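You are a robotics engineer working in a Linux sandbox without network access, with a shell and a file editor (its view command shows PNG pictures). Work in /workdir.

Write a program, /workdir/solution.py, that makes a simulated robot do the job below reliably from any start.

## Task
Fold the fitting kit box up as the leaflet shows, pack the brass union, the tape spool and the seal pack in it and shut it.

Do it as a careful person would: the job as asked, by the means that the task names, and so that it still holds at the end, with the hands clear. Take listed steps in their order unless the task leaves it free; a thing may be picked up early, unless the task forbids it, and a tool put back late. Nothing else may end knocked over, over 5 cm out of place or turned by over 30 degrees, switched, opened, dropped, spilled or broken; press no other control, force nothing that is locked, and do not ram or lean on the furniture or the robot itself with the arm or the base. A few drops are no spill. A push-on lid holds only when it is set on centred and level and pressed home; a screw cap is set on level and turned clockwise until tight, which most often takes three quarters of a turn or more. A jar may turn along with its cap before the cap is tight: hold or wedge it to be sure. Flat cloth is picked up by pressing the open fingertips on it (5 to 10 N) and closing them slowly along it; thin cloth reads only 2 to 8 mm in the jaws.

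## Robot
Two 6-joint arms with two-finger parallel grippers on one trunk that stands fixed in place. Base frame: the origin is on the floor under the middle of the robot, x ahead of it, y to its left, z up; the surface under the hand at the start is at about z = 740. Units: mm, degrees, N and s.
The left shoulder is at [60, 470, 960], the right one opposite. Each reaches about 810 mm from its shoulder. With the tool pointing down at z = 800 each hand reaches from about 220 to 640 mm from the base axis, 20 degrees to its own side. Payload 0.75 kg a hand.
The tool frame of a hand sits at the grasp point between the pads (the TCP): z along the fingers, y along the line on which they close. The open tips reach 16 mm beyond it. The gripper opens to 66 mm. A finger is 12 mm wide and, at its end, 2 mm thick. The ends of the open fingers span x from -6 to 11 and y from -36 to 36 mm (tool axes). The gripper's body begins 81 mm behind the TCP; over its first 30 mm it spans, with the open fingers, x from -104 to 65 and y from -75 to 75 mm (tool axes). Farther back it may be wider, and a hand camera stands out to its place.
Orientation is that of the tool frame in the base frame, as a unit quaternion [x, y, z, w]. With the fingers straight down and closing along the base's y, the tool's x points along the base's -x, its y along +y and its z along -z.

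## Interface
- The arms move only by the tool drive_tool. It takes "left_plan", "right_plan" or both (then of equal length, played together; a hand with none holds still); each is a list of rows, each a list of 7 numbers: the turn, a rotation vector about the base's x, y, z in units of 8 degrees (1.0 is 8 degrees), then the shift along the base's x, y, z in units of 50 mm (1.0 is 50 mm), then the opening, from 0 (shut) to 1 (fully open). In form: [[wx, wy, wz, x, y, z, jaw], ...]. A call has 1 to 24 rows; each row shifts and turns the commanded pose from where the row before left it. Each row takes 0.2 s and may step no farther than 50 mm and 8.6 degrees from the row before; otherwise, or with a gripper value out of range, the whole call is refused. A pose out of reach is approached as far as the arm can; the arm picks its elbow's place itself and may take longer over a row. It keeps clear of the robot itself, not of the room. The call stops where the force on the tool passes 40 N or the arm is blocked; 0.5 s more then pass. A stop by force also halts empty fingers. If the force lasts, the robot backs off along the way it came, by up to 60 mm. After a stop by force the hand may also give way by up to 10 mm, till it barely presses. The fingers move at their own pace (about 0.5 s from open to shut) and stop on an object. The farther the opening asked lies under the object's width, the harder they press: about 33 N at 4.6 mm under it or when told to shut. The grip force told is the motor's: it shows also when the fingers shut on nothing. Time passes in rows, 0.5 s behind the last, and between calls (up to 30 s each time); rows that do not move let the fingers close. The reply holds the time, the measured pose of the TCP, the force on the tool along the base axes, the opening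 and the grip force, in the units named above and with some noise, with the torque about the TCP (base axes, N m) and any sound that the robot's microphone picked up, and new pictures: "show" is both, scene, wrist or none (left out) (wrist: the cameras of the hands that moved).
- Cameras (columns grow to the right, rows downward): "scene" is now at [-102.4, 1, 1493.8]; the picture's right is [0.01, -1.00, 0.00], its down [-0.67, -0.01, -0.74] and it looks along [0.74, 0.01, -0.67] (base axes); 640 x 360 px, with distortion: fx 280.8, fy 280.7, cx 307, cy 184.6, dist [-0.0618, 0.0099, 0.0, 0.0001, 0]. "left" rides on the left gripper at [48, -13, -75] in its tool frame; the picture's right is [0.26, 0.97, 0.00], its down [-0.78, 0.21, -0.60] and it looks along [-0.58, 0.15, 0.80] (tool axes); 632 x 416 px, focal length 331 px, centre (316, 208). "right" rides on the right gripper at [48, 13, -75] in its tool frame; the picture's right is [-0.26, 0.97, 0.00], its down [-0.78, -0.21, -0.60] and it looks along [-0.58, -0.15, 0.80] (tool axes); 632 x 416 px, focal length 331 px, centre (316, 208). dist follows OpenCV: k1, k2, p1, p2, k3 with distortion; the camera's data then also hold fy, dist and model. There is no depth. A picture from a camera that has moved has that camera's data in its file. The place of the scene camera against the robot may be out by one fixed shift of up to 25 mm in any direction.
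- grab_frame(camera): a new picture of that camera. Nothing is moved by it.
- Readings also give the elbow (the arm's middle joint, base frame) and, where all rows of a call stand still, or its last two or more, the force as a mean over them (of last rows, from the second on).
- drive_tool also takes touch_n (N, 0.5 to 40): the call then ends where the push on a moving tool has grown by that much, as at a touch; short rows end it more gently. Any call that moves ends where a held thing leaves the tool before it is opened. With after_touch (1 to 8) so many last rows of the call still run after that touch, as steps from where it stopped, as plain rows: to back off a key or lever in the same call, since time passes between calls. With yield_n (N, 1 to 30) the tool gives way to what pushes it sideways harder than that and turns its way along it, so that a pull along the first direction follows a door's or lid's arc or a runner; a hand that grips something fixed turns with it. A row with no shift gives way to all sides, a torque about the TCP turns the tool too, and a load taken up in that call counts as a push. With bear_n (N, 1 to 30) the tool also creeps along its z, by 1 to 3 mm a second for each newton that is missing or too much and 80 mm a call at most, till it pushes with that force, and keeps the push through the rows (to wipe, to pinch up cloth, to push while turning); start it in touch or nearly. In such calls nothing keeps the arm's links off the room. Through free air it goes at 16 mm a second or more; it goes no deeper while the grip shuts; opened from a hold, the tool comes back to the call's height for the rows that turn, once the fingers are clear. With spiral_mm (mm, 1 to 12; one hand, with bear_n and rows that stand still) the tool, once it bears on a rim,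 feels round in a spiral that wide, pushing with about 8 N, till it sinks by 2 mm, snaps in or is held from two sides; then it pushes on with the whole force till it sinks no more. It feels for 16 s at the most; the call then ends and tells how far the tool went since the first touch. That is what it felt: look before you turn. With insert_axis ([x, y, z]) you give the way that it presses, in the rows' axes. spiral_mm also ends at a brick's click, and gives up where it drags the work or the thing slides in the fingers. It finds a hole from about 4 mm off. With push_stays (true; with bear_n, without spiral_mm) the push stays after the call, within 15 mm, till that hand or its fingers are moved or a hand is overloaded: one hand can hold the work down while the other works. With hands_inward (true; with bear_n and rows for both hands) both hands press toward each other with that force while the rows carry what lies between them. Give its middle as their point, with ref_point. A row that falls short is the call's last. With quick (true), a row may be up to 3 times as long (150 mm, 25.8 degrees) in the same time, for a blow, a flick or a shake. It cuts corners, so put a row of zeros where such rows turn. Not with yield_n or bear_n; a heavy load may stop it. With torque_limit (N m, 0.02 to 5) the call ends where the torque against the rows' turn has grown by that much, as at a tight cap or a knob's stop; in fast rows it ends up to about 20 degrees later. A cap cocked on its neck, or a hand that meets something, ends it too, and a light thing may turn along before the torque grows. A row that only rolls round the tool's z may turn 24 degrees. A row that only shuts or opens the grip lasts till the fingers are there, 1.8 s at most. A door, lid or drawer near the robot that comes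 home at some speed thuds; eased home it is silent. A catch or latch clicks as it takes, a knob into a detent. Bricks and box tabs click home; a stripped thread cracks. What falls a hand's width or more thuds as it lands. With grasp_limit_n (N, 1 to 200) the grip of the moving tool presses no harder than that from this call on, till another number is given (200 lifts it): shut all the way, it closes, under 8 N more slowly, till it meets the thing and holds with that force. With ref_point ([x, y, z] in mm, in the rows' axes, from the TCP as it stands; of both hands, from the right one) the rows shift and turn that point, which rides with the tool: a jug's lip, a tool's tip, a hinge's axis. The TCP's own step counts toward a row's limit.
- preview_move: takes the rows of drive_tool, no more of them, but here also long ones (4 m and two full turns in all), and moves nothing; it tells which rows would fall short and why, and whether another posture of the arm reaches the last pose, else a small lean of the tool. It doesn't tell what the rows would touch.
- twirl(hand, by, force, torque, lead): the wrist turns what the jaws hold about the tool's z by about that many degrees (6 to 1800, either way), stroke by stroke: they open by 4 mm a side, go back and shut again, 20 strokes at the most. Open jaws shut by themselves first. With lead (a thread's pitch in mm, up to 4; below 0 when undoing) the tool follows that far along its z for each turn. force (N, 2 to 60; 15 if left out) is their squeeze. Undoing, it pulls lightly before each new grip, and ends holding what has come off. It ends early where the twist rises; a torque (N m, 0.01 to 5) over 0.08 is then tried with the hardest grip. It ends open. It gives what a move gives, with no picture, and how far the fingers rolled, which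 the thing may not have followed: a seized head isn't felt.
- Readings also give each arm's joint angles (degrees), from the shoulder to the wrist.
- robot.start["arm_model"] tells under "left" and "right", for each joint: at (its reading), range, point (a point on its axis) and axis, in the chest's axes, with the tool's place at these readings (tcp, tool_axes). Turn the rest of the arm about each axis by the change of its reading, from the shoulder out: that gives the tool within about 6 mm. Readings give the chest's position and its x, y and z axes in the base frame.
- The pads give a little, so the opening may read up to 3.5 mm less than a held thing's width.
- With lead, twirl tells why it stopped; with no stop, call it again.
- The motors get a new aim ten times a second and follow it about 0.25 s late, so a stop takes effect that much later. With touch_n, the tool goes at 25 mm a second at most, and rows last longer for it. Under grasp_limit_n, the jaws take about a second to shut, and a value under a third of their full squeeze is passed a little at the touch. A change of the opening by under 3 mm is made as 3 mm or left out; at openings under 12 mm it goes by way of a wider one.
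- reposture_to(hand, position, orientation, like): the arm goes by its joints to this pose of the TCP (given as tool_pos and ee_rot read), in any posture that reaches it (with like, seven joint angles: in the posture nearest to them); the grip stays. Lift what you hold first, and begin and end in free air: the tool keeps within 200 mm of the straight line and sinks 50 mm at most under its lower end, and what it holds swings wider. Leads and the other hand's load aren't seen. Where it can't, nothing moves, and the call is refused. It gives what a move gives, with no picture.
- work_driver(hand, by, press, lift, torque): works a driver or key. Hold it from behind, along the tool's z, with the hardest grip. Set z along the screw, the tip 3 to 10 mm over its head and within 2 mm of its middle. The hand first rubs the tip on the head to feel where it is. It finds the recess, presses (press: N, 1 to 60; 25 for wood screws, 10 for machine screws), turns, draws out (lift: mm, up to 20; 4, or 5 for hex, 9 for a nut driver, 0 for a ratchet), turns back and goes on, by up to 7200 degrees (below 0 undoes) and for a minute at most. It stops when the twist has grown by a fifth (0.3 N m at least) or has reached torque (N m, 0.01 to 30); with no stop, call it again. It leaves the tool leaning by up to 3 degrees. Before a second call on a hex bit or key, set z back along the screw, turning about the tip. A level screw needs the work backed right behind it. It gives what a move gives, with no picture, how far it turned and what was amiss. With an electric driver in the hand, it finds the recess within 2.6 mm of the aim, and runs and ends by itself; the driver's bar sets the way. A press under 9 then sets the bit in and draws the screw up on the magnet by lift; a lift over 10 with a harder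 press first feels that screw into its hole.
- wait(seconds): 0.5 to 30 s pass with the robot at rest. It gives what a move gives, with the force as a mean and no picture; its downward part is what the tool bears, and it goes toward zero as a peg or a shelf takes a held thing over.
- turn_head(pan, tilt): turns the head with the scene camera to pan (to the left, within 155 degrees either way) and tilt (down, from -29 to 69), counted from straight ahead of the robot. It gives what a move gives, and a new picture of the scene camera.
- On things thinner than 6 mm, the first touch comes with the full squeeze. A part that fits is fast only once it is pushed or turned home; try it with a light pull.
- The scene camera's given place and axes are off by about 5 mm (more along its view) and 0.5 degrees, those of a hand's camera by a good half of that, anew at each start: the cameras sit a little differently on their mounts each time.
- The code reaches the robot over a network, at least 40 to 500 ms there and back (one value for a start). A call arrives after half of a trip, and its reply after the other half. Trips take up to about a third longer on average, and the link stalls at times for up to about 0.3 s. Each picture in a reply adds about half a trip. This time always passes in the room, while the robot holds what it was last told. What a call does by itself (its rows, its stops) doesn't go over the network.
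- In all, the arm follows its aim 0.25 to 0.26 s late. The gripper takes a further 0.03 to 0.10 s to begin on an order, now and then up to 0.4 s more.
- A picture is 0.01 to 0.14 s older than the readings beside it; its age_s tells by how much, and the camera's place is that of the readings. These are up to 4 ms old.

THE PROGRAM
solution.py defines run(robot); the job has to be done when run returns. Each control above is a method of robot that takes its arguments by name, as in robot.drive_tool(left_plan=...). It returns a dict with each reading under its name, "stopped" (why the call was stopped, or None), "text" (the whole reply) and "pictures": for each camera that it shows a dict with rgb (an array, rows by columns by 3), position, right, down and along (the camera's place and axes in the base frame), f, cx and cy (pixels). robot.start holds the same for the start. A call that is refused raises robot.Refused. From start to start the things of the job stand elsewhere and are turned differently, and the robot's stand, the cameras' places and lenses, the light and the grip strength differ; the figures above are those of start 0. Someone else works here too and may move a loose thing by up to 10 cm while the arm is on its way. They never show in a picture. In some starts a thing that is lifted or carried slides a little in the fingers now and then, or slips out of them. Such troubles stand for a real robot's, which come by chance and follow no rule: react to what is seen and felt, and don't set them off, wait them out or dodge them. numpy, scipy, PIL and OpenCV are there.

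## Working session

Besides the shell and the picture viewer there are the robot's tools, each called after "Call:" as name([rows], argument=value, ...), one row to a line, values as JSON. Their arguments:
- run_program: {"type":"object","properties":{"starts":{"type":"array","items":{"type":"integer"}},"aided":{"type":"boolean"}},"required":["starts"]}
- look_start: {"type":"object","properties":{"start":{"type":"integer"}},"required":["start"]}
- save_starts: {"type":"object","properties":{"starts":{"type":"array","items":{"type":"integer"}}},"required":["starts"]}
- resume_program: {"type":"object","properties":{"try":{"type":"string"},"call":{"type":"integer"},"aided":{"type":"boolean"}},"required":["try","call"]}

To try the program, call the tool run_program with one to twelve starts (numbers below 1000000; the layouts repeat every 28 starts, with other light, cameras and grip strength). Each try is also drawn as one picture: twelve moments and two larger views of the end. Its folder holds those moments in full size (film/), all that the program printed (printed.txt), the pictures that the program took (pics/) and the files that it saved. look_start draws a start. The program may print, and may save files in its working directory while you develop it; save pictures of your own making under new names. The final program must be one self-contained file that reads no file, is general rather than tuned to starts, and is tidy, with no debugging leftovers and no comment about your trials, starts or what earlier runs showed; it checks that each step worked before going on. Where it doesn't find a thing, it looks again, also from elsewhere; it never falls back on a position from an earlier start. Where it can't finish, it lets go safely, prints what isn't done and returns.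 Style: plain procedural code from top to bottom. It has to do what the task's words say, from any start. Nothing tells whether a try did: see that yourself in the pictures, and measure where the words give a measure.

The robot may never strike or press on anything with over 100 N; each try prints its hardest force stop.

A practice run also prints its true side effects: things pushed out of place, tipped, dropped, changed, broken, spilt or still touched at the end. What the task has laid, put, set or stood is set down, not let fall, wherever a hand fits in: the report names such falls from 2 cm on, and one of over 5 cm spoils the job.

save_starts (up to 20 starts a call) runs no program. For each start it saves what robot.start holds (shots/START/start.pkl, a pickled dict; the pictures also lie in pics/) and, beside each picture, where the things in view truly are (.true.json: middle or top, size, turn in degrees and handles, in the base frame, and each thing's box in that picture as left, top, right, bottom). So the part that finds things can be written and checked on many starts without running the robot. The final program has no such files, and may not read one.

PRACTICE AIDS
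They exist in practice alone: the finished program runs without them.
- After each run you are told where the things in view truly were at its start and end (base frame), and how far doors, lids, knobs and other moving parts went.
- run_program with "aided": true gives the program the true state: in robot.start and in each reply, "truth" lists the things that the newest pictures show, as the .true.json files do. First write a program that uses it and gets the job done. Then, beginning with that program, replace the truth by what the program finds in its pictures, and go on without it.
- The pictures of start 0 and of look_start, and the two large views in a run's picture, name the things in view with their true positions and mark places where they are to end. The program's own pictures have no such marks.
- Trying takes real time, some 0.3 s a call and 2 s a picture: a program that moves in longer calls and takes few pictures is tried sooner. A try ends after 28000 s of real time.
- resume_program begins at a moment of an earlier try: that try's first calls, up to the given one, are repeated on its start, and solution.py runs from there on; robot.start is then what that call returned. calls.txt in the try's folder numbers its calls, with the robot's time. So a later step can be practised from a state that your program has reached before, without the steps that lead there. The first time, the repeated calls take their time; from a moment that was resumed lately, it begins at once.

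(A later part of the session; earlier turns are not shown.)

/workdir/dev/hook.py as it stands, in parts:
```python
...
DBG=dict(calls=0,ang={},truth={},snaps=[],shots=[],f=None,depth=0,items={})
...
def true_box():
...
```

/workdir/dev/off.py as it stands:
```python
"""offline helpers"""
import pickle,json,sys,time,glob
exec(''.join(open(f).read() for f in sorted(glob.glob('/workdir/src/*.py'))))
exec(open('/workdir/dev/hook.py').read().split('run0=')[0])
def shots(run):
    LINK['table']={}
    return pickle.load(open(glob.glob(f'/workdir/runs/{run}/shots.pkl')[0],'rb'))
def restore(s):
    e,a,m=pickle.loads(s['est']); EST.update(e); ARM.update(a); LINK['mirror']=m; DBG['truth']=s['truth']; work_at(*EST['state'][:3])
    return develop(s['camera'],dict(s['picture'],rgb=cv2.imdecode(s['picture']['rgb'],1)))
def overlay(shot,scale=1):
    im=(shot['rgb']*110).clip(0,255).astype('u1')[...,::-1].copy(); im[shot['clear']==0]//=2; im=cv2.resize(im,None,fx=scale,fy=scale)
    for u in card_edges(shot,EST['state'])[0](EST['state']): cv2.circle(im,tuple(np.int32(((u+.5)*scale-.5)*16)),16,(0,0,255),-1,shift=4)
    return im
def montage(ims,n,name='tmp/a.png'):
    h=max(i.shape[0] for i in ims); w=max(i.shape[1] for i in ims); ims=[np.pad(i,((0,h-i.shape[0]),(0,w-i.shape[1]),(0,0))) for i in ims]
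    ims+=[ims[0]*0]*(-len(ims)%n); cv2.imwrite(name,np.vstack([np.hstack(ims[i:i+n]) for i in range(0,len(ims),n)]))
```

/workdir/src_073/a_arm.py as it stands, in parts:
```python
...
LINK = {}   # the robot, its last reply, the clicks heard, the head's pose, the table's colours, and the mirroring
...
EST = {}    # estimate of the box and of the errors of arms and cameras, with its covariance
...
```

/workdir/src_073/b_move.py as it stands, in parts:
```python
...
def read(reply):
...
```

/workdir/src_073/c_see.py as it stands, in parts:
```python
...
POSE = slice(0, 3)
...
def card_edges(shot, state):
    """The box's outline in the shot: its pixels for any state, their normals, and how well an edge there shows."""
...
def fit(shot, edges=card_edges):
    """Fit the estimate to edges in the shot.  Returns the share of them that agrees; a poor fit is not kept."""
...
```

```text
truly, at the start (base frame, mm): fitting kit box middle [456.0, 99.0, 741.0], turned 162.0 degrees; brass union middle [516.0, 366.0, 752.0], turned 125.0 degrees; fitting kit box inside top [455.0, 97.0, 743.0], turned 162.0 degrees; tape spool middle [434.0, 344.0, 749.0], turned 10.0 degrees; seal pack middle [463.0, -337.0, 751.0], turned -33.0 degrees; fitting kit box inner wall middle [507.0, 255.0, 741.0], turned to -0.0 degrees (shut 90.0, open 0.0); fitting kit box wall top middle [498.0, 228.0, 741.0], turned to -0.0 degrees (shut 90.0, open 0.0); fitting kit box right front ear middle [387.0, 234.0, 741.0], turned to -0.0 degrees (shut 90.0, open 0.0); fitting kit box front wall middle [489.0, 201.0, 741.0], turned to -0.0 degrees (shut 90.0, open 0.0); fitting kit box left front ear middle [591.0, 168.0, 741.0], turned to -0.0 degrees (shut 90.0, open 0.0); fitting kit box right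 side middle [354.0, 132.0, 741.0], turned to -0.0 degrees (shut 90.0, open 0.0); fitting kit box right lid wing middle [298.0, -73.0, 741.0], turned to 0.0 degrees (shut 90.0, open 0.0); fitting kit box right back ear middle [321.0, 30.0, 741.0], turned to 0.0 degrees (shut 90.0, open 0.0); fitting kit box lid middle [391.0, -100.0, 741.0], turned to 0.0 degrees (shut 90.0, open 0.0); fitting kit box left side middle [558.0, 65.0, 741.0], turned to -0.0 degrees (shut 90.0, open 0.0); fitting kit box back wall middle [423.0, -3.0, 741.0], turned to -0.0 degrees (shut 90.0, open 0.0)
truly, at the end (base frame, mm): fitting kit box middle [391.0, 6.0, 741.0], turned -178.0 degrees; brass union middle [359.0, 36.0, 755.0], turned 48.0 degrees; fitting kit box inside top [391.0, 5.0, 743.0], turned -178.0 degrees; tape spool middle [421.0, 36.0, 752.0], turned -72.0 degrees; seal pack middle [362.0, -35.0, 754.0], turned 91.0 degrees; fitting kit box wall top middle [388.0, 85.0, 793.0], turned to 88.6 degrees (shut 90.0, open 0.0); fitting kit box front wall middle [388.0, 88.0, 767.0], turned to 89.4 degrees (shut 90.0, open 0.0); fitting kit box inner wall middle [389.0, 81.0, 768.0], turned to 90.6 degrees (shut 90.0, open 0.0); fitting kit box back wall middle [394.0, -76.0, 767.0], turned to 87.7 degrees (shut 90.0, open 0.0); fitting kit box lid middle [392.0, -1.0, 790.0], turned to 94.3 degrees (shut 90.0, open 0.0); fitting kit box right side middle [310.0, 3.0, 767.0], turned to 89.8 degrees (shut 90.0, open 0.0); fitting kit box left side middle [473.0, 9.0, 767.0], turned to 89.7 degrees (shut 90.0, open 0.0); box leaflet middle [767.0, 113.0, 873.0], turned -101.0 degrees
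truly, parts that move: fitting kit box inner wall turns from 90 (shut) to 0 (open) degrees: -0 at the start, -0 to 110.3 on the way, 90.6 at the end; fitting kit box wall top turns from 90 (shut) to 0 (open) degrees: -0 at the start, -0 to 96.1 on the way, 88.6 at the end; fitting kit box right front ear turns from 90 (shut) to 0 (open) degrees: -0 at the start, -58.8 to 153.9 on the way, 89.8 at the end; fitting kit box front wall turns from 90 (shut) to 0 (open) degrees: -0 at the start, -0.1 to 90.5 on the way, 89.4 at the end; fitting kit box left front ear turns from 90 (shut) to 0 (open) degrees: -0 at the start, -30.5 to 153 on the way, 89.7 at the end; fitting kit box right side turns from 90 (shut) to 0 (open) degrees: -0 at the start, -0 to 154.9 on the way, 89.8 at the end; fitting kit box right lid wing turns from 90 (shut) to 0 (open) degrees: 0 at the start, 0 to 158.1 on the way, 92.2 at the end; fitting kit box right back ear turns from 90 (shut) to 0 (open) degrees: 0 at the start, -58.8 to 154.5 on the way, 89.5 at the end
The box is folded, packed and shut.

start 2006: the program ran to its end; ended at 870 s after 368 calls; force stops 0; side effects: none; picture: runs/073_start2006/film.png
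truly, at the start (base frame, mm): fitting kit box middle [443.0, 64.0, 741.0], turned -170.0 degrees; brass union middle [438.0, 319.0, 752.0], turned -173.0 degrees; fitting kit box inside top [444.0, 62.0, 743.0], turned -170.0 degrees; tape spool middle [319.0, 321.0, 749.0], turned -153.0 degrees; seal pack middle [566.0, -357.0, 751.0], turned 109.0 degrees; fitting kit box inner wall middle [414.0, 226.0, 741.0], turned to -0.0 degrees (shut 90.0, open 0.0); fitting kit box wall top middle [419.0, 198.0, 741.0], turned to -0.0 degrees (shut 90.0, open 0.0); fitting kit box front wall middle [424.0, 170.0, 741.0], turned to -0.0 degrees (shut 90.0, open 0.0); fitting kit box right front ear middle [319.0, 151.0, 741.0], turned to -0.0 degrees (shut 90.0, open 0.0); fitting kit box left front ear middle [530.0, 189.0, 741.0], turned to -0.0 degrees (shut 90.0, open 0.0); fitting kit box right back ear middle [357.0, -60.0, 741.0], turned to 0.0 degrees (shut 90.0, open 0.0); fitting kit box right lid wing middle [386.0, -162.0, 741.0], turned to 0.0 degrees (shut 90.0, open 0.0); fitting kit box right side middle [338.0, 45.0, 741.0], turned to -0.0 degrees (shut 90.0, open 0.0); fitting kit box back wall middle [462.0, -42.0, 741.0], turned to -0.0 degrees (shut 90.0, open 0.0); fitting kit box left side middle [549.0, 83.0, 741.0], turned to -0.0 degrees (shut 90.0, open 0.0); fitting kit box lid middle [480.0, -142.0, 741.0], turned to 0.0 degrees (shut 90.0, open 0.0)
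truly, at the end (base frame, mm): fitting kit box middle [384.0, 7.0, 741.0], turned -179.0 degrees; brass union middle [354.0, 37.0, 755.0], turned 114.0 degrees; fitting kit box inside top [384.0, 5.0, 743.0], turned -179.0 degrees; tape spool middle [415.0, 36.0, 752.0], turned 133.0 degrees; seal pack middle [356.0, -29.0, 754.0], turned -90.0 degrees; fitting kit box wall top middle [383.0, 86.0, 793.0], turned to 89.8 degrees (shut 90.0, open 0.0); fitting kit box front wall middle [383.0, 89.0, 767.0], turned to 89.4 degrees (shut 90.0, open 0.0); fitting kit box inner wall middle [383.0, 82.0, 767.0], turned to 89.4 degrees (shut 90.0, open 0.0); fitting kit box back wall middle [386.0, -75.0, 767.0], turned to 87.7 degrees (shut 90.0, open 0.0); fitting kit box lid middle [384.0, 0.0, 789.0], turned to 94.7 degrees (shut 90.0, open 0.0); fitting kit box right side middle [303.0, 6.0, 767.0], turned to 90.6 degrees (shut 90.0, open 0.0); fitting kit box left side middle [466.0, 9.0, 767.0], turned to 89.7 degrees (shut 90.0, open 0.0)
truly, parts that move: fitting kit box inner wall turns from 90 (shut) to 0 (open) degrees: -0 at the start, -0 to 110.5 on the way, 89.4 at the end; fitting kit box wall top turns from 90 (shut) to 0 (open) degrees: -0 at the start, -0 to 95.4 on the way, 89.8 at the end; fitting kit box front wall turns from 90 (shut) to 0 (open) degrees: -0 at the start, -0.1 to 90.5 on the way, 89.4 at the end; fitting kit box right front ear turns from 90 (shut) to 0 (open) degrees: -0 at the start, -63.9 to 153.5 on the way, 89.6 at the end; fitting kit box left front ear turns from 90 (shut) to 0 (open) degrees: -0 at the start, -70.3 to 153.2 on the way, 89.6 at the end; fitting kit box right back ear turns from 90 (shut) to 0 (open) degrees: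 0 at the start, -63.9 to 153.8 on the way, 89.5 at the end; fitting kit box right lid wing turns from 90 (shut) to 0 (open) degrees: 0 at the start, 0 to 157.8 on the way, 91.4 at the end; fitting kit box right side turns from 90 (shut) to 0 (open) degrees: -0 at the start, -0 to 156.4 on the way, 90.6 at the end
The box is folded, packed and shut.

start 2007: the program ran to its end; ended at 804 s after 343 calls; force stops 0; side effects: none; picture: runs/073_start2007/film.png
truly, at the start (base frame, mm): fitting kit box middle [449.0, 83.0, 741.0], turned 140.0 degrees; brass union middle [592.0, 338.0, 752.0], turned 87.0 degrees; fitting kit box inside top [447.0, 82.0, 743.0], turned 140.0 degrees; tape spool middle [417.0, 389.0, 749.0], turned 86.0 degrees; seal pack middle [442.0, -318.0, 751.0], turned -7.0 degrees; fitting kit box lid middle [315.0, -78.0, 741.0], turned to -0.0 degrees (shut 90.0, open 0.0); fitting kit box left lid wing middle [387.0, -142.0, 741.0], turned to 0.0 degrees (shut 90.0, open 0.0); fitting kit box back wall middle [380.0, 0.0, 741.0], turned to -0.0 degrees (shut 90.0, open 0.0); fitting kit box lid flap middle [252.0, -153.0, 741.0], turned to -0.0 degrees (shut 90.0, open 0.0); fitting kit box right lid wing middle [238.0, -19.0, 741.0], turned to 0.0 degrees (shut 90.0, open 0.0); fitting kit box left back ear middle [462.0, -68.0, 741.0], turned to 0.0 degrees (shut 90.0, open 0.0); fitting kit box right front ear middle [435.0, 234.0, 741.0], turned to -0.0 degrees (shut 90.0, open 0.0); fitting kit box right back ear middle [298.0, 69.0, 741.0], turned to 0.0 degrees (shut 90.0, open 0.0); fitting kit box inner wall middle [554.0, 209.0, 741.0], turned to -0.0 degrees (shut 90.0, open 0.0); fitting kit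 box wall top middle [536.0, 188.0, 741.0], turned to -0.0 degrees (shut 90.0, open 0.0); fitting kit box front wall middle [517.0, 165.0, 741.0], turned to -0.0 degrees (shut 90.0, open 0.0)
truly, at the end (base frame, mm): fitting kit box middle [387.0, 6.0, 741.0], turned -180.0 degrees; brass union middle [357.0, 43.0, 755.0], turned 12.0 degrees; fitting kit box inside top [387.0, 4.0, 743.0], turned -180.0 degrees; tape spool middle [418.0, 36.0, 752.0], turned 10.0 degrees; seal pack middle [357.0, -31.0, 754.0], turned 89.0 degrees; fitting kit box wall top middle [387.0, 84.0, 793.0], turned to 88.0 degrees (shut 90.0, open 0.0); fitting kit box front wall middle [387.0, 87.0, 767.0], turned to 89.4 degrees (shut 90.0, open 0.0); fitting kit box inner wall middle [387.0, 80.0, 768.0], turned to 91.2 degrees (shut 90.0, open 0.0); fitting kit box back wall middle [388.0, -77.0, 767.0], turned to 87.7 degrees (shut 90.0, open 0.0); fitting kit box lid middle [387.0, -1.0, 790.0], turned to 94.5 degrees (shut 90.0, open 0.0); fitting kit box right side middle [306.0, 5.0, 767.0], turned to 89.7 degrees (shut 90.0, open 0.0); fitting kit box left side middle [469.0, 6.0, 767.0], turned to 89.7 degrees (shut 90.0, open 0.0)
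truly, parts that move: fitting kit box lid turns from 90 (shut) to 0 (open) degrees: -0 at the start, -2.5 to 94.7 on the way, 94.5 at the end; fitting kit box left lid wing turns from 90 (shut) to 0 (open) degrees: 0 at the start, 0 to 158.4 on the way, 92.8 at the end; fitting kit box back wall turns from 90 (shut) to 0 (open) degrees: -0 at the start, -2.7 to 90.5 on the way, 87.7 at the end; fitting kit box lid flap turns from 90 (shut) to 0 (open) degrees: -0 at the start, -15.8 to 124.3 on the way, 85.3 at the end; fitting kit box right lid wing turns from 90 (shut) to 0 (open) degrees: 0 at the start, 0 to 165.5 on the way, 92.3 at the end; fitting kit box left back ear turns from 90 (shut) to 0 (open) degrees: 0 at the start, -68.1 to 153.8 on the way, 89.5 at the end; fitting kit box right front ear turns from 90 (shut) to 0 (open) degrees: -0 at the start, -52.7 to 153.8 on the way, 89.6 at the end; fitting kit box right back ear turns from 90 (shut) to 0 (open) degrees: 0 at the start, -52.7 to 153.6 on the way, 89.5 at the end
The box is folded, packed and shut.

start 2010: the program ran to its end; ended at 763 s after 347 calls; force stops 0; side effects: none; picture: runs/073_start2010/film.png
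truly, at the start (base frame, mm): fitting kit box middle [421.0, 74.0, 741.0], turned 168.0 degrees; brass union middle [582.0, 278.0, 752.0], turned -5.0 degrees; fitting kit box inside top [421.0, 72.0, 743.0], turned 168.0 degrees; tape spool middle [475.0, 316.0, 749.0], turned -50.0 degrees; seal pack middle [325.0, -431.0, 751.0], turned -75.0 degrees; fitting kit box right front ear middle [339.0, 201.0, 741.0], turned to -0.0 degrees (shut 90.0, open 0.0); fitting kit box wall top middle [449.0, 207.0, 741.0], turned to -0.0 degrees (shut 90.0, open 0.0); fitting kit box inner wall middle [455.0, 235.0, 741.0], turned to -0.0 degrees (shut 90.0, open 0.0); fitting kit box front wall middle [443.0, 179.0, 741.0], turned to -0.0 degrees (shut 90.0, open 0.0); fitting kit box right side middle [316.0, 96.0, 741.0], turned to -0.0 degrees (shut 90.0, open 0.0); fitting kit box lid middle [377.0, -131.0, 741.0], turned to 0.0 degrees (shut 90.0, open 0.0); fitting kit box right lid wing middle [282.0, -114.0, 741.0], turned to 0.0 degrees (shut 90.0, open 0.0); fitting kit box back wall middle [399.0, -31.0, 741.0], turned to -0.0 degrees (shut 90.0, open 0.0); fitting kit box right back ear middle [294.0, -8.0, 741.0], turned to 0.0 degrees (shut 90.0, open 0.0); fitting kit box lid flap middle [357.0, -226.0, 741.0], turned to 0.0 degrees (shut 90.0, open 0.0); fitting kit box left front ear middle [548.0, 157.0, 741.0], turned to -0.0 degrees (shut 90.0, open 0.0)
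truly, at the end (base frame, mm): fitting kit box middle [384.0, 14.0, 741.0], turned 180.0 degrees; brass union middle [353.0, 43.0, 755.0], turned -75.0 degrees; fitting kit box inside top [384.0, 12.0, 743.0], turned 180.0 degrees; tape spool middle [414.0, 44.0, 752.0], turned -120.0 degrees; seal pack middle [351.0, -24.0, 754.0], turned 89.0 degrees; fitting kit box wall top middle [384.0, 93.0, 793.0], turned to 88.6 degrees (shut 90.0, open 0.0); fitting kit box front wall middle [384.0, 96.0, 767.0], turned to 89.4 degrees (shut 90.0, open 0.0); fitting kit box inner wall middle [384.0, 89.0, 767.0], turned to 90.6 degrees (shut 90.0, open 0.0); fitting kit box back wall middle [383.0, -69.0, 767.0], turned to 87.7 degrees (shut 90.0, open 0.0); fitting kit box lid middle [384.0, 7.0, 789.0], turned to 94.6 degrees (shut 90.0, open 0.0); fitting kit box right side middle [302.0, 15.0, 767.0], turned to 89.7 degrees (shut 90.0, open 0.0); fitting kit box right lid wing middle [308.0, 10.0, 770.0], turned to 94.9 degrees (shut 90.0, open 0.0); fitting kit box left side middle [465.0, 14.0, 767.0], turned to 89.7 degrees (shut 90.0, open 0.0)
truly, parts that move: fitting kit box right front ear turns from 90 (shut) to 0 (open) degrees: -0 at the start, -47.5 to 153.4 on the way, 89.6 at the end; fitting kit box wall top turns from 90 (shut) to 0 (open) degrees: -0 at the start, -0 to 96.4 on the way, 88.6 at the end; fitting kit box inner wall turns from 90 (shut) to 0 (open) degrees: -0 at the start, -0 to 110.7 on the way, 90.6 at the end; fitting kit box front wall turns from 90 (shut) to 0 (open) degrees: -0 at the start, -0.1 to 90.5 on the way, 89.4 at the end; fitting kit box right side turns from 90 (shut) to 0 (open) degrees: -0 at the start, -0 to 151.7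 on the way, 89.7 at the end; fitting kit box lid turns from 90 (shut) to 0 (open) degrees: 0 at the start, -2.4 to 94.6 on the way, 94.6 at the end; fitting kit box right lid wing turns from 90 (shut) to 0 (open) degrees: 0 at the start, 0 to 159.3 on the way, 94.9 at the end; fitting kit box back wall turns from 90 (shut) to 0 (open) degrees: -0 at the start, -2.7 to 90.5 on the way, 87.7 at the end
The box is folded, packed and shut.

start 2011: the program ran to its end; ended at 771 s after 355 calls; force stops 0; side effects: none; picture: runs/073_start2011/film.png
truly, at the start (base frame, mm): fitting kit box middle [440.0, 42.0, 741.0], turned -156.0 degrees; brass union middle [359.0, 323.0, 752.0], turned -166.0 degrees; fitting kit box inside top [441.0, 41.0, 743.0], turned -156.0 degrees; tape spool middle [517.0, 305.0, 749.0], turned -76.0 degrees; seal pack middle [341.0, -443.0, 751.0], turned 48.0 degrees; fitting kit box right back ear middle [386.0, -99.0, 741.0], turned to 0.0 degrees (shut 90.0, open 0.0); fitting kit box right side middle [342.0, -2.0, 741.0], turned to -0.0 degrees (shut 90.0, open 0.0); fitting kit box inner wall middle [373.0, 192.0, 741.0], turned to -0.0 degrees (shut 90.0, open 0.0); fitting kit box wall top middle [384.0, 166.0, 741.0], turned to -0.0 degrees (shut 90.0, open 0.0); fitting kit box right lid wing middle [438.0, -191.0, 741.0], turned to 0.0 degrees (shut 90.0, open 0.0); fitting kit box front wall middle [396.0, 140.0, 741.0], turned to -0.0 degrees (shut 90.0, open 0.0); fitting kit box back wall middle [484.0, -56.0, 741.0], turned to -0.0 degrees (shut 90.0, open 0.0); fitting kit box right front ear middle [298.0, 97.0, 741.0], turned to -0.0 degrees (shut 90.0, open 0.0); fitting kit box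 left front ear middle [494.0, 184.0, 741.0], turned to -0.0 degrees (shut 90.0, open 0.0); fitting kit box lid middle [525.0, -149.0, 741.0], turned to 0.0 degrees (shut 90.0, open 0.0); fitting kit box left back ear middle [581.0, -12.0, 741.0], turned to 0.0 degrees (shut 90.0, open 0.0)
truly, at the end (base frame, mm): fitting kit box middle [386.0, 17.0, 741.0], turned -177.0 degrees; brass union middle [354.0, 48.0, 755.0], turned 117.0 degrees; fitting kit box inside top [386.0, 15.0, 743.0], turned -177.0 degrees; tape spool middle [415.0, 50.0, 752.0], turned -143.0 degrees; seal pack middle [355.0, -19.0, 754.0], turned 92.0 degrees; fitting kit box wall top middle [382.0, 96.0, 793.0], turned to 88.0 degrees (shut 90.0, open 0.0); fitting kit box front wall middle [381.0, 99.0, 767.0], turned to 89.4 degrees (shut 90.0, open 0.0); fitting kit box inner wall middle [382.0, 92.0, 768.0], turned to 91.2 degrees (shut 90.0, open 0.0); fitting kit box back wall middle [390.0, -65.0, 767.0], turned to 87.7 degrees (shut 90.0, open 0.0); fitting kit box lid middle [386.0, 10.0, 790.0], turned to 94.5 degrees (shut 90.0, open 0.0); fitting kit box right side middle [304.0, 13.0, 767.0], turned to 89.9 degrees (shut 90.0, open 0.0); fitting kit box left side middle [467.0, 21.0, 767.0], turned to 89.7 degrees (shut 90.0, open 0.0)
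truly, parts that move: fitting kit box right back ear turns from 90 (shut) to 0 (open) degrees: 0 at the start, -58.5 to 154.4 on the way, 89.5 at the end; fitting kit box right side turns from 90 (shut) to 0 (open) degrees: -0 at the start, -0 to 154.8 on the way, 89.9 at the end; fitting kit box inner wall turns from 90 (shut) to 0 (open) degrees: -0 at the start, -0.1 to 108.9 on the way, 91.2 at the end; fitting kit box wall top turns from 90 (shut) to 0 (open) degrees: -0 at the start, -0 to 93.7 on the way, 88 at the end; fitting kit box right lid wing turns from 90 (shut) to 0 (open) degrees: 0 at the start, 0 to 156.3 on the way, 92 at the end; fitting kit box front wall turns from 90 (shut) to 0 (open) degrees: -0 at the start, -0.1 to 90.5 on the way, 89.4 at the end; fitting kit box back wall turns from 90 (shut) to 0 (open) degrees: -0 at the start, -2.6 to 90.5 on the way, 87.7 at the end; fitting kit box right front ear turns from 90 (shut) to 0 (open) degrees: -0 at the start, -58.6 to 153.6 on the way, 89.6 at the end
The box is folded, packed and shut.

start 2013: the program ran to its end; ended at 876 s after 372 calls; force stops 0; side effects: none; picture: runs/073_start2013/film.png
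truly, at the start (base frame, mm): fitting kit box middle [485.0, 13.0, 741.0], turned 168.0 degrees; brass union middle [369.0, 277.0, 752.0], turned -63.0 degrees; fitting kit box inside top [485.0, 11.0, 743.0], turned 168.0 degrees; tape spool middle [674.0, 222.0, 749.0], turned -153.0 degrees; seal pack middle [389.0, -405.0, 751.0], turned 72.0 degrees; fitting kit box right back ear middle [359.0, -70.0, 741.0], turned to 0.0 degrees (shut 90.0, open 0.0); fitting kit box right lid wing middle [348.0, -176.0, 741.0], turned to 0.0 degrees (shut 90.0, open 0.0); fitting kit box back wall middle [464.0, -92.0, 741.0], turned to -0.0 degrees (shut 90.0, open 0.0); fitting kit box lid middle [443.0, -192.0, 741.0], turned to 0.0 degrees (shut 90.0, open 0.0); fitting kit box right front ear middle [402.0, 140.0, 741.0], turned to -0.0 degrees (shut 90.0, open 0.0); fitting kit box right side middle [380.0, 34.0, 741.0], turned to -0.0 degrees (shut 90.0, open 0.0); fitting kit box lid flap middle [424.0, -288.0, 741.0], turned to 0.0 degrees (shut 90.0, open 0.0); fitting kit box front wall middle [507.0, 118.0, 741.0], turned to -0.0 degrees (shut 90.0, open 0.0); fitting kit box wall top middle [513.0, 146.0, 741.0], turned to -0.0 degrees (shut 90.0, open 0.0); fitting kit box left lid wing middle [537.0, -215.0, 741.0], turned to 0.0 degrees (shut 90.0, open 0.0); fitting kit box left back ear middle [569.0, -113.0, 741.0], turned to 0.0 degrees (shut 90.0, open 0.0)
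truly, at the end (base frame, mm): fitting kit box middle [389.0, 9.0, 741.0], turned -177.0 degrees; brass union middle [358.0, 38.0, 755.0], turned -129.0 degrees; fitting kit box inside top [389.0, 7.0, 743.0], turned -177.0 degrees; tape spool middle [418.0, 40.0, 752.0], turned 133.0 degrees; seal pack middle [362.0, -29.0, 754.0], turned 92.0 degrees; fitting kit box wall top middle [385.0, 87.0, 793.0], turned to 88.2 degrees (shut 90.0, open 0.0); fitting kit box front wall middle [385.0, 90.0, 767.0], turned to 89.4 degrees (shut 90.0, open 0.0); fitting kit box inner wall middle [385.0, 83.0, 768.0], turned to 91.0 degrees (shut 90.0, open 0.0); fitting kit box back wall middle [394.0, -74.0, 767.0], turned to 87.7 degrees (shut 90.0, open 0.0); fitting kit box lid middle [390.0, 2.0, 789.0], turned to 94.7 degrees (shut 90.0, open 0.0); fitting kit box right side middle [308.0, 4.0, 767.0], turned to 89.7 degrees (shut 90.0, open 0.0); fitting kit box right lid wing middle [314.0, 0.0, 769.0], turned to 93.0 degrees (shut 90.0, open 0.0); fitting kit box left side middle [471.0, 13.0, 767.0], turned to 89.7 degrees (shut 90.0, open 0.0); box leaflet middle [760.0, -79.0, 873.0], turned -99.0 degrees
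truly, parts that move: fitting kit box right back ear turns from 90 (shut) to 0 (open) degrees: 0 at the start, -36.5 to 152.9 on the way, 89.6 at the end; fitting kit box right lid wing turns from 90 (shut) to 0 (open) degrees: 0 at the start, 0 to 156.9 on the way, 93 at the end; fitting kit box back wall turns from 90 (shut) to 0 (open) degrees: -0 at the start, -2.7 to 90.5 on the way, 87.7 at the end; fitting kit box lid turns from 90 (shut) to 0 (open) degrees: 0 at the start, -1.4 to 94.8 on the way, 94.7 at the end; fitting kit box right front ear turns from 90 (shut) to 0 (open) degrees: -0 at the start, -36.5 to 153.8 on the way, 89.7 at the end; fitting kit box right side turns from 90 (shut) to 0 (open) degrees: -0 at the start, -0 to 148.8 on the way, 89.7 at the end; fitting kit box lid flap turns from 90 (shut) to 0 (open) degrees: 0 at the start, -6.8 to 124.7 on the way, 85 at the end; fitting kit box front wall turns from 90 (shut) to 0 (open) degrees: -0 at the start, -0.1 to 90.5 on the way, 89.4 at the end
The box is folded, packed and shut.
```

```bash
cd /workdir; cat dev/ex.sh; dev/ex.sh 073; for d in runs/073_*; do echo "$d: $(grep '^== ' $d/log.txt | grep -v '^== *$' | awk '{print $2}' | sed 's/(.*//' | grep -E '^(move_aside|fold_side|fold_ear|fold_front|raise_back|fold_wing|crease_wing|fold_flap|pack|shut_lid|let_go)$' | uniq -c | awk '{printf "%s×%s ", $2,$1}')"; done; grep -h match runs/073_*/log.txt | awk '{k=$2=="scene"?"scene":"hand"; print k,$3,$5}' | sort -k1,2 -k3n | awk '{k=$1" "$2; if(c[k]++<5) o[k]=o[k]" "$3} END{for(k in o) print k,o[k]}'
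```

```text
#!/bin/bash
# exceptions and stops with context
for d in runs/$1*; do echo "### $d"; grep -A1 "STOP.*force\|STOP.*block" $d/log.txt | grep -v "^--" | sed 's/(the readings.*//; s/stopped in row//; s/the force on the tool passed its limit at//' | cut -c1-150; grep "^EXC" $d/log.txt | grep -v "stopped in" | cut -c1-110;  done
### runs/073_start2002
### runs/073_start2003
### runs/073_start2004
### runs/073_start2005
### runs/073_start2006
### runs/073_start2007
### runs/073_start2008
### runs/073_start2010
EXC pack RuntimeError('the seal pack has moved')
### runs/073_start2011
EXC move_aside RuntimeError('the brass union is not firmly in the hand')
### runs/073_start2013
### runs/073_start2015
### runs/073_start2052
EXC fold_ear RuntimeError('the box is not in sight, or not in the shape it should have')
runs/073_start2002: move_aside×4 fold_side×2 fold_ear×4 fold_front×1 raise_back×1 fold_wing×1 crease_wing×1 fold_wing×1 crease_wing×1 fold_flap×1 pack×9 shut_lid×1 
runs/073_start2003: move_aside×4 fold_side×2 fold_ear×4 fold_front×1 raise_back×1 fold_wing×1 crease_wing×1 fold_wing×1 crease_wing×1 fold_flap×1 pack×9 shut_lid×1 
runs/073_start2004: move_aside×4 fold_side×2 fold_ear×4 fold_front×1 raise_back×1 fold_wing×1 crease_wing×1 fold_wing×1 crease_wing×1 fold_flap×1 pack×9 shut_lid×1 
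runs/073_start2005: move_aside×5 fold_side×2 fold_ear×4 fold_front×1 raise_back×1 fold_wing×1 crease_wing×1 fold_wing×1 crease_wing×1 fold_flap×1 pack×9 shut_lid×1 
runs/073_start2006: move_aside×6 fold_side×2 fold_ear×4 fold_front×1 raise_back×1 fold_wing×1 crease_wing×1 fold_wing×1 crease_wing×1 fold_flap×1 pack×9 shut_lid×1 
runs/073_start2007: move_aside×4 fold_side×2 fold_ear×4 fold_front×1 raise_back×1 fold_wing×1 crease_wing×1 fold_wing×1 crease_wing×1 fold_flap×1 pack×9 shut_lid×1 
runs/073_start2008: move_aside×4 fold_side×2 fold_ear×4 fold_front×1 raise_back×1 fold_wing×1 crease_wing×1 fold_wing×1 crease_wing×1 fold_flap×1 pack×9 shut_lid×1 
runs/073_start2010: move_aside×4 fold_side×2 fold_ear×4 fold_front×1 raise_back×1 fold_wing×1 crease_wing×1 fold_wing×1 crease_wing×1 fold_flap×1 pack×10 shut_lid×1 
runs/073_start2011: move_aside×5 fold_side×2 fold_ear×4 fold_front×1 raise_back×1 fold_wing×1 crease_wing×1 fold_wing×1 crease_wing×1 fold_flap×1 pack×9 shut_lid×1 
runs/073_start2013: move_aside×6 fold_side×2 fold_ear×4 fold_front×1 raise_back×1 fold_wing×1 crease_wing×1 fold_wing×1 crease_wing×1 fold_flap×1 pack×9 shut_lid×1 
runs/073_start2015: move_aside×4 fold_side×2 fold_ear×4 fold_front×1 raise_back×1 fold_wing×1 crease_wing×1 fold_wing×1 crease_wing×1 fold_flap×1 pack×9 shut_lid×1 
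runs/073_start2052: move_aside×5 fold_side×2 fold_ear×5 fold_front×1 raise_back×1 fold_wing×1 crease_wing×1 fold_wing×1 crease_wing×1 fold_flap×1 pack×9 shut_lid×1 
scene tape  0.66 0.67 0.67 0.67 0.67
hand seal  0.55 0.72 0.75 0.77 0.80
hand tape  0.23 0.24 0.24 0.24 0.24
scene seal  0.69 0.69 0.74 0.74 0.78
hand brass  0.74 0.74 0.74 0.76 0.76
scene brass  0.78 0.79 0.79 0.80 0.80
```

```bash
cd /workdir && grep -B22 -A28 "^EXC" runs/073_start2052/log.txt | cut -c1-190; echo; grep -B14 -A16 "^EXC" runs/073_start2010/log.txt | cut -c1-170;  echo; grep -B9 -A6 "^EXC" runs/073_start2011/log.txt | cut -c1-170
```

```text
== fold_ear(('ear', -1, -1),) call 132
== drag_blank(array([385., 5., 184.]),) call 132
-> None
#133 319s hover:972 l[-98 -115 95] e[0 -1 -1] g66 r[1 109 112] e[1 -1 -1] g0
#135 fit scene 0.73 at 382 12 186 err [-1.3 0.6 0.1] s+93/89
#135 fit left 0.42 at 382 12 186 err [-1.3 0.6 0.1] s+93/89
#136 324s fold_ear:1119 l[-98 -113 32] e[0 1 1] g66 r[-1 112 4] e[-1 2 1] g0 Fr24 box[-2 -0 -0]
#137 326s fold_ear:1121 l[-98 -113 31] e[0 1 0] g2 Fr24 box[-2 -0 -0] e--=-24
#139 336s fold_ear:1125 l[-64 -46 32] e[0 -3 1] g2 Fr25 e--=152
#140 waited s-=89
#142 353s withdraw:342 l[-42 -79 119] e[0 -1 -1] g23 r[-1 110 119] e[-1 0 -1] g0 box[3 4 1] e--=89
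#143 355s withdraw:347 l[-19 -266 162] e[-2 2 2] g66 r[40 291 160] e[-3 2 0] g66 box[3 4 1]
#144 fit scene 0.65 at 378 9 187 err [-1. 1.3 -0.1] s+93/89 e--95/89
-> True
== fold_ear(('ear', 1, 1),) call 144
== drag_blank(array([385., 5., 184.]),) call 144
-> None
#145 359s hover:972 l[-1 -111 112] e[-1 -1 -1] g0 r[100 113 96] e[2 0 0] g66
#147 fit scene 0.49 at 378 9 187 err [-1. 1.3 -0.1] s+93/89 e--95/89
#147 fit right 0.38 at 378 9 187 err [-1. 1.3 -0.1] s+93/89 e--95/89
#148 fit scene 0.50 at 378 9 187 err [-1. 1.3 -0.1] s+93/89 e--95/89
#148 fit scene 0.49 at 336 36 191 err [-43. 28. 3.9] s+93/89 e--95/89
EXC fold_ear RuntimeError('the box is not in sight, or not in the shape it should have')
#149 363s let_go:912 l[-1 -110 113] e[0 1 0] g0 r[100 114 97] e[0 0 0] g66
#150 364s let_go:919 r[100 114 97] e[0 0 0] g66
#151 367s let_go:925 l[0 -131 169] e[2 1 1] g0 r[100 113 156] e[0 -1 -1] g66
#152 371s park:355 l[19 -495 262] e[0 2 2] g66 r[140 495 260] e[1 -1 0] g66
#153 fit scene 0.63 at 376 10 187 err [-2.9 2. -0.1] s+93/89 e++-0/-28 e--95/89
== fold_ear(('ear', 1, 1),) call 153
== drag_blank(array([385., 5., 184.]),) call 153
#154 376s hover:972 l[3 -116 94] e[3 -1 1] g0 r[1 215 90] e[1 0 -3] g0 box[-3 2 0]
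#155 fit scene 0.60 at 376 9 187 err [-2.5 1.5 0. ] s+93/89 e++-0/-28 e--95/89
#156 379s drag_blank:1008 l[2 -113 4] e[2 2 1] g0 r[2 217 3] e[2 2 0] g0 Fr22 box[-3 2 0]
#157 382s drag_blank:1022 l[5 -112 4] e[3 2 1] g0 r[2 220 4] e[0 3 1] g0 box[-1 4 1]
#158 fit scene 0.78 at 383 3 185 err [-3.6 2.1 0.1] s+93/89 e++-0/-28 e--95/89
#159 385s withdraw:342 l[0 -114 116] e[0 -1 -4] g0 r[3 219 121] e[0 1 1] g0 box[-3 2 -0]
#160 386s withdraw:347 l[-13 -276 160] e[-2 1 0] g66 r[36 283 162] e[-1 1 2] g66 box[-3 2 -0]
#161 fit scene 0.67 at 383 4 185 err [-2.8 2. -0. ] s+93/89 e++-0/-28 e--95/89
-> None
#162 392s hover:972 l[1 -111 113] e[1 -1 0] g0 r[84 116 95] e[-1 -1 -1] g66 box[-3 2 -0]
#164 fit scene 0.58 at 383 4 185 err [-3. 1.9 0.2] s+93/89 e++-0/-28 e--95/89
#164 fit right 0.52 at 382 3 185 err [-3.6 1.4 0.2] s+93/89 e++-0/-28 e--95/89
#165 397s fold_ear:1119 l[-1 -109 4] e[-1 1 1] g0 r[86 117 29] e[1 0 -2] g66 box[-4 3 -0]
#166 399s fold_ear:1121 r[85 117 28] e[0 0 -3] g2 box[-4 3 -0] e++=-6
#167 404s fold_ear:1125 r[64 44 29] e[0 1 -2] g2 box[-4 3 -0] e++=154
#168 waited box[-4 3 -0]
#170 420s withdraw:342 l[0 -110 122] e[0 0 2] g0 r[41 79 118] e[-2 1 -2] g24 box[-7 1 1] e++=88
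#171 422s withdraw:347 l[-14 -276 159] e[-3 1 -1] g66 r[34 279 160] e[-3 -2 0] g66 box[-7 2 1]
#172 fit scene 0.79 at 387 4 186 err [-2.8 1.9 -0. ] s+93/89 e--95/89
-> True
== fold_ear(('ear', -1, 1),) call 172

match scene tape spool 0.76 [415 36 0] err 0 1
-> True
== pack('seal pack', {'brass union': array([ 30, -28]), 'tape spool': array([-32, -28])}) call 285
#286 fit scene 1.00 at 384 8 180 err [-1.9 0.6 -0.7] flap57/62 s+102/89 e--95/90 e-+96/90
match scene tape spool 0.76 [415 36 0] err 0 1
match scene seal pack 0.92 [349 -450 288] err -2 3
match scene brass union 0.93 [355 33 0] err 0 0
match scene tape spool 0.76 [415 36 0] err 0 1
#289 656s pick:868 r[350 -452 73] e[1 -2 -2] g66
match right tape spool 0.26 [361 -448 0] err -54 -483
match right seal pack 0.88 [348 -453 285] err -3 0
#291 660s pick:876 r[346 -454 39] e[-2 -1 -1] g66 seal [351 -531 751 0]
match right tape spool 0.30 [351 -583 0] err -64 -618
match right seal pack 0.89 [349 -531 285] err -2 0
EXC pack RuntimeError('the seal pack has moved')
#293 663s let_go:912 l[296 498 261] e[-2 0 -0] g66 r[346 -454 39] e[0 0 -0] g66
#294 664s let_go:919 l[296 498 261] e[-2 0 -0] g66
#295 666s let_go:919 r[346 -454 39] e[0 0 -0] g66
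#296 669s let_go:925 l[296 498 261] e[-2 0 0] g66 r[346 -456 231] e[-1 -2 1] g66
#297 672s park:355 l[300 499 258] e[0 -1 -2] g66 r[299 -500 261] e[-1 0 1] g66
#298 fit scene 1.00 at 384 7 180 err [-1.9 0.5 -0.6] flap57/62 s+102/89 e--95/90 e-+96/90
== pack('seal pack', {'brass union': array([ 30, -28]), 'tape spool': array([-32, -28])}) call 298
#299 fit scene 1.00 at 384 7 180 err [-1.8 0.5 -0.7] flap57/62 s+102/89 e--95/90 e-+96/90
match scene tape spool 0.76 [415 36 0] err 0 1
match scene seal pack 0.92 [349 -528 288] err -2 3
match scene brass union 0.93 [355 33 0] err 0 0
match scene tape spool 0.76 [415 36 0] err 0 1
#302 677s pick:868 r[347 -528 73] e[-2 0 -2] g66
match right tape spool 0.25 [361 -527 0] err -54 -562
match right seal pack 0.88 [349 -532 285] err -2 -1
#304 681s pick:876 r[348 -531 39] e[-1 1 -1] g66

match scene seal pack 0.83 [340 -444 45] err -1 -1
#29 70s pick:868 l[356 322 74] e[1 1 -1] g66
match left brass union 0.79 [360 319 0] err 1 -4
#31 72s pick:876 l[359 321 38] e[-1 2 -2] g66
match left brass union 0.77 [360 319 0] err 1 -4
#33 73s pick:881 l[360 318 4] e[-2 0 -2] g66
#34 76s pick:883 l[360 317 4] e[-1 0 -2] g36
STOP row 4 (left hand): the held thing left the t
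#37 79s pick:886 l[361 317 23] e[-1 0 -0] g26
EXC move_aside RuntimeError('the brass union is not firmly in the hand')
#39 80s let_go:912 l[361 317 23] e[0 0 0] g26 r[301 -501 261] e[1 0 -0] g66
#40 81s let_go:916 l[362 317 18] e[2 0 3] g26
#41 82s let_go:916 l[363 317 14] e[3 -1 7] g26 Fl28
#42 84s let_go:919 l[363 317 15] e[3 0 8] g39 brass[358 317 753 0]
#43 86s let_go:919 r[301 -500 261] e[1 0 -1] g66
#44 88s let_go:925 l[359 318 119] e[-2 1 -1] g39 r[300 -500 261] e[1 0 -1] g66
```

```bash
cd /workdir && for d in runs/073_* runs/072_*; do echo "$d: $(grep 'fit scene' $d/log.txt | tail -n +3 | awk '{print $4}' | sort -n | head -6 | tr '\n' ' ')"; done; cat > tmp/r5.py <<'EOF'
exec(open('dev/off.py').read())
DBG['f']=open('/dev/null','w')
S=shots('073_start2052'); seen=set()
for s in S:
    if s['camera'] not in seen: restore(s); seen.add(s['camera'])
ims=[]
for s in S:
    if s['call'] in (146,147) :
        shot=restore(s); raw=cv2.imdecode(s['picture']['rgb'],1)[...,::-1].copy(); c=np.dstack([shot['card']*127+127]*3).astype('u1')
        for u in card_edges(shot,EST['state'])[0](EST['state']): cv2.circle(c,tuple(np.int32(u)),0,(0,0,255),-1)
        if s['camera']=='scene': raw,c=[cv2.resize(i[100:250,200:430],None,fx=2.7,fy=2.7,interpolation=0) for i in (raw,c)]
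        ims+=[raw,c]
montage(ims,2)
EOF
python3 tmp/r5.py
```

```text
runs/073_start2002: 0.74 0.79 0.81 0.81 0.83 0.85 
runs/073_start2003: 0.81 0.87 0.87 0.89 0.92 0.93 
runs/073_start2004: 0.78 0.84 0.84 0.87 0.92 0.94 
runs/073_start2005: 0.86 0.88 0.89 0.89 0.89 0.90 
runs/073_start2006: 0.87 0.93 0.94 0.94 0.95 0.95 
runs/073_start2007: 0.66 0.72 0.73 0.74 0.75 0.75 
runs/073_start2008: 0.81 0.81 0.81 0.86 0.86 0.87 
runs/073_start2010: 0.84 0.92 0.92 0.92 0.93 0.94 
runs/073_start2011: 0.83 0.90 0.92 0.93 0.94 0.94 
runs/073_start2013: 0.73 0.80 0.82 0.83 0.84 0.85 
runs/073_start2015: 0.84 0.90 0.93 0.93 0.95 0.95 
runs/073_start2052: 0.05 0.10 0.26 0.38 0.49 0.49 
runs/072_start1007: 0.85 0.92 0.94 0.94 0.94 0.94 
runs/072_start1008: 0.89 0.93 0.93 0.93 0.94 0.94 
runs/072_start1018: 0.67 0.76 0.76 0.77 0.77 0.77 
runs/072_start2001: 0.82 0.86 0.90 0.90 0.92 0.92 
runs/072_start2008: 0.84 0.86 0.90 0.90 0.90 0.92 
runs/072_start2015: 0.84 0.91 0.92 0.92 0.94 0.95 
runs/072_start2031: 0.84 0.85 0.88 0.89 0.89 0.93 
runs/072_start2036: 0.78 0.82 0.83 0.85 0.85 0.86 
runs/072_start2037: 0.86 0.92 0.92 0.92 0.93 0.94 
runs/072_start2048: 0.85 0.91 0.92 0.92 0.92 0.92 
runs/072_start2052: 0.04 0.07 0.08 0.10 0.36 0.53 
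runs/072_start44: 0.80 0.84 0.84 0.85 0.91 0.91 
```

View /workdir/tmp/a.png

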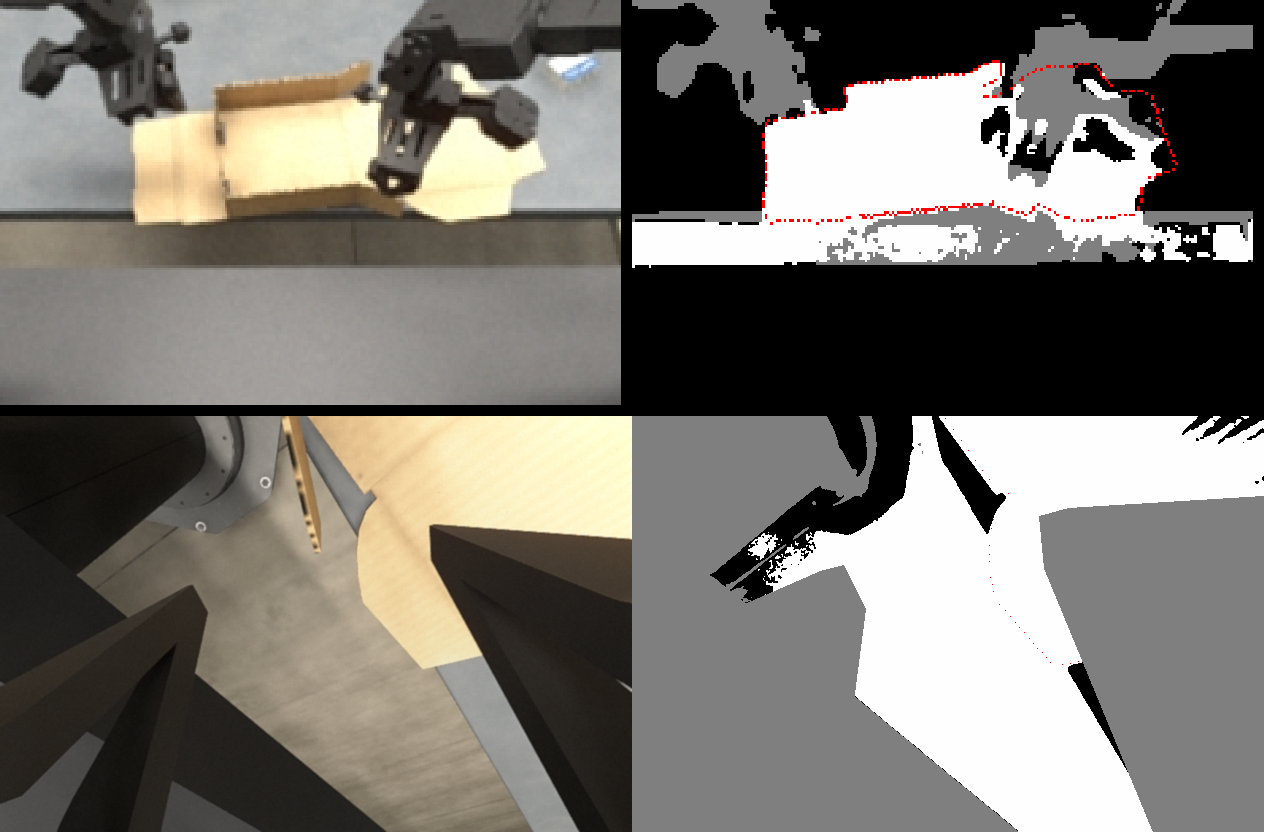

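```bash
cd /workdir && cat > tmp/r6.py <<'EOF'
exec(open('dev/off.py').read())
DBG['f']=open('/dev/null','w'); cv2.setNumThreads(1)
for run in sys.argv[1:]:
    S=shots(run); R={}
    for k,s in enumerate(S):
        shot=restore(s)
        if k<14 or s['camera']!='scene' or s['call']>300: continue
        out=[]
        for new in (0,1):
            shot=restore(s); raw=cv2.GaussianBlur(cv2.imdecode(s['picture']['rgb'],1).astype('f4'),(0,0),.7)
            if new: shot['card'][(shot['card']<0)&(raw[...,0]>250)]=0
            EST['cover'][POSE, POSE] += np.diag([4, 4, 2]) ** 2; b=true_box(); r=fit(shot); out.append((r,np.linalg.norm(EST['state'][:2]-b[:2])))
        R[s['call']]=out
    A=np.array(list(R.values())); print(run,len(A),'old',np.percentile(A[:,0,0],[5,15,30,50]).round(2).tolist(),'new',np.percentile(A[:,1,0],[5,15,30,50]).round(2).tolist(),'err',np.median(A[:,:,1],0),[(c,round(o[0][0],2),round(o[1][0],2)) for c,o in R.items() if c in(146,147,148,153,155,164)])
EOF
export OMP_NUM_THREADS=1 OPENBLAS_NUM_THREADS=1; timeout 500 python3 tmp/r6.py 073_start2052 072_start1018 > tmp/o1 & timeout 500 python3 tmp/r6.py 073_start2007 072_start2037 > tmp/o2; wait; cat tmp/o1 tmp/o2; grep -n "fit scene 0.[0-4]" runs/073_start2052/log.txt | cut -c1-120
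```

```text
073_start2052 58 old [0.58, 0.66, 0.74, 0.79] new [0.6, 0.69, 0.77, 0.81] err [3.4 3.4] [(146, np.float64(0.49), np.float64(0.49)), (148, np.float64(0.5), np.float64(0.5)), (153, np.float64(0.66), np.float64(0.67)), (155, np.float64(0.59), np.float64(0.6))]
072_start1018 56 old [0.76, 0.8, 0.86, 0.96] new [0.76, 0.8, 0.86, 0.96] err [3.5 3.5] [(153, np.float64(0.8), np.float64(0.8)), (155, np.float64(0.76), np.float64(0.76))]
073_start2007 58 old [0.74, 0.8, 0.91, 0.95] new [0.74, 0.8, 0.91, 0.95] err [5.2 5.2] [(147, np.float64(0.88), np.float64(0.88)), (155, np.float64(0.94), np.float64(0.94))]
072_start2037 57 old [0.93, 0.95, 0.96, 0.97] new [0.93, 0.95, 0.96, 0.97] err [4.4 4.4] [(146, np.float64(0.98), np.float64(0.98))]
3:#3 fit scene 0.45 at 462 216 186 err [-21.9 28.9 -1.8]
4:#3 fit scene 0.26 at 474 78 366 err [ -9.9 -109.1 178.2]
5:#5 fit scene 0.05 at 135 -477 186 err [-348.9 -664.1 -1.8]
6:#5 fit scene 0.10 at 132 -615 358 err [-351.9 -802.1 170.2]
8:#7 fit scene 0.26 at 474 75 366 err [ -9.9 -112.1 178.2]
10:#9 fit scene 0.38 at 477 60 370 err [ -6.9 -127.1 -177.8]
175:#147 fit scene 0.49 at 378 9 187 err [-1. 1.3 -0.1] s+93/89 e--95/89
178:#148 fit scene 0.49 at 336 36 191 err [-43. 28. 3.9] s+93/89 e--95/89
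```

```bash
cd /workdir && head -14 runs/073_start2052/log.txt | cut -c1-120; cat > tmp/r7.py <<'EOF'
exec(open('dev/off.py').read())
DBG['f']=open('/dev/null','w')
S=shots('073_start2052'); ims=[]
for s in S[:3]:
    shot=restore(s); raw=cv2.imdecode(s['picture']['rgb'],1)[...,::-1].copy(); c=np.dstack([shot['card']*127+127]*3).astype('u1'); ims+=[raw,c]; print(LINK['table'])
montage(ims,2)
EOF
python3 tmp/r7.py
```

```text
== get_ready(<<run_path>.Spy object at 0x7f7704075400>,) call 0
#1 5s park:355 l[301 498 261] e[1 -2 1] g66 r[300 -499 259] e[0 1 -1] g66 brass[583 369 752 0] tape [448 462 749 0] seal
#3 fit scene 0.45 at 462 216 186 err [-21.9 28.9 -1.8]
#3 fit scene 0.26 at 474 78 366 err [ -9.9 -109.1 178.2]
#5 fit scene 0.05 at 135 -477 186 err [-348.9 -664.1 -1.8]
#5 fit scene 0.10 at 132 -615 358 err [-351.9 -802.1 170.2]
#7 fit scene 0.52 at 468 200 187 err [-16.1 12.8 -0.5]
#7 fit scene 0.26 at 474 75 366 err [ -9.9 -112.1 178.2]
#9 fit scene 0.78 at 465 195 188 err [-19.1 8.3 -0.2]
#9 fit scene 0.38 at 477 60 370 err [ -6.9 -127.1 -177.8]
#10 24s calibrate:811 l[343 350 148] e[-2 2 -4] g66
fingers 0.98
#11 fit left 0.04 at 465 195 188 err [-19.2 8.4 -0.2]
#12 28s calibrate:811 l[325 190 154] e[0 2 -2] g66
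{'scene': array([171.5, 176.1, 176.6], dtype=float32)}
{'scene': array([171.5, 176.1, 176.6], dtype=float32)}
{'scene': array([171.5, 176.1, 176.6], dtype=float32)}
```

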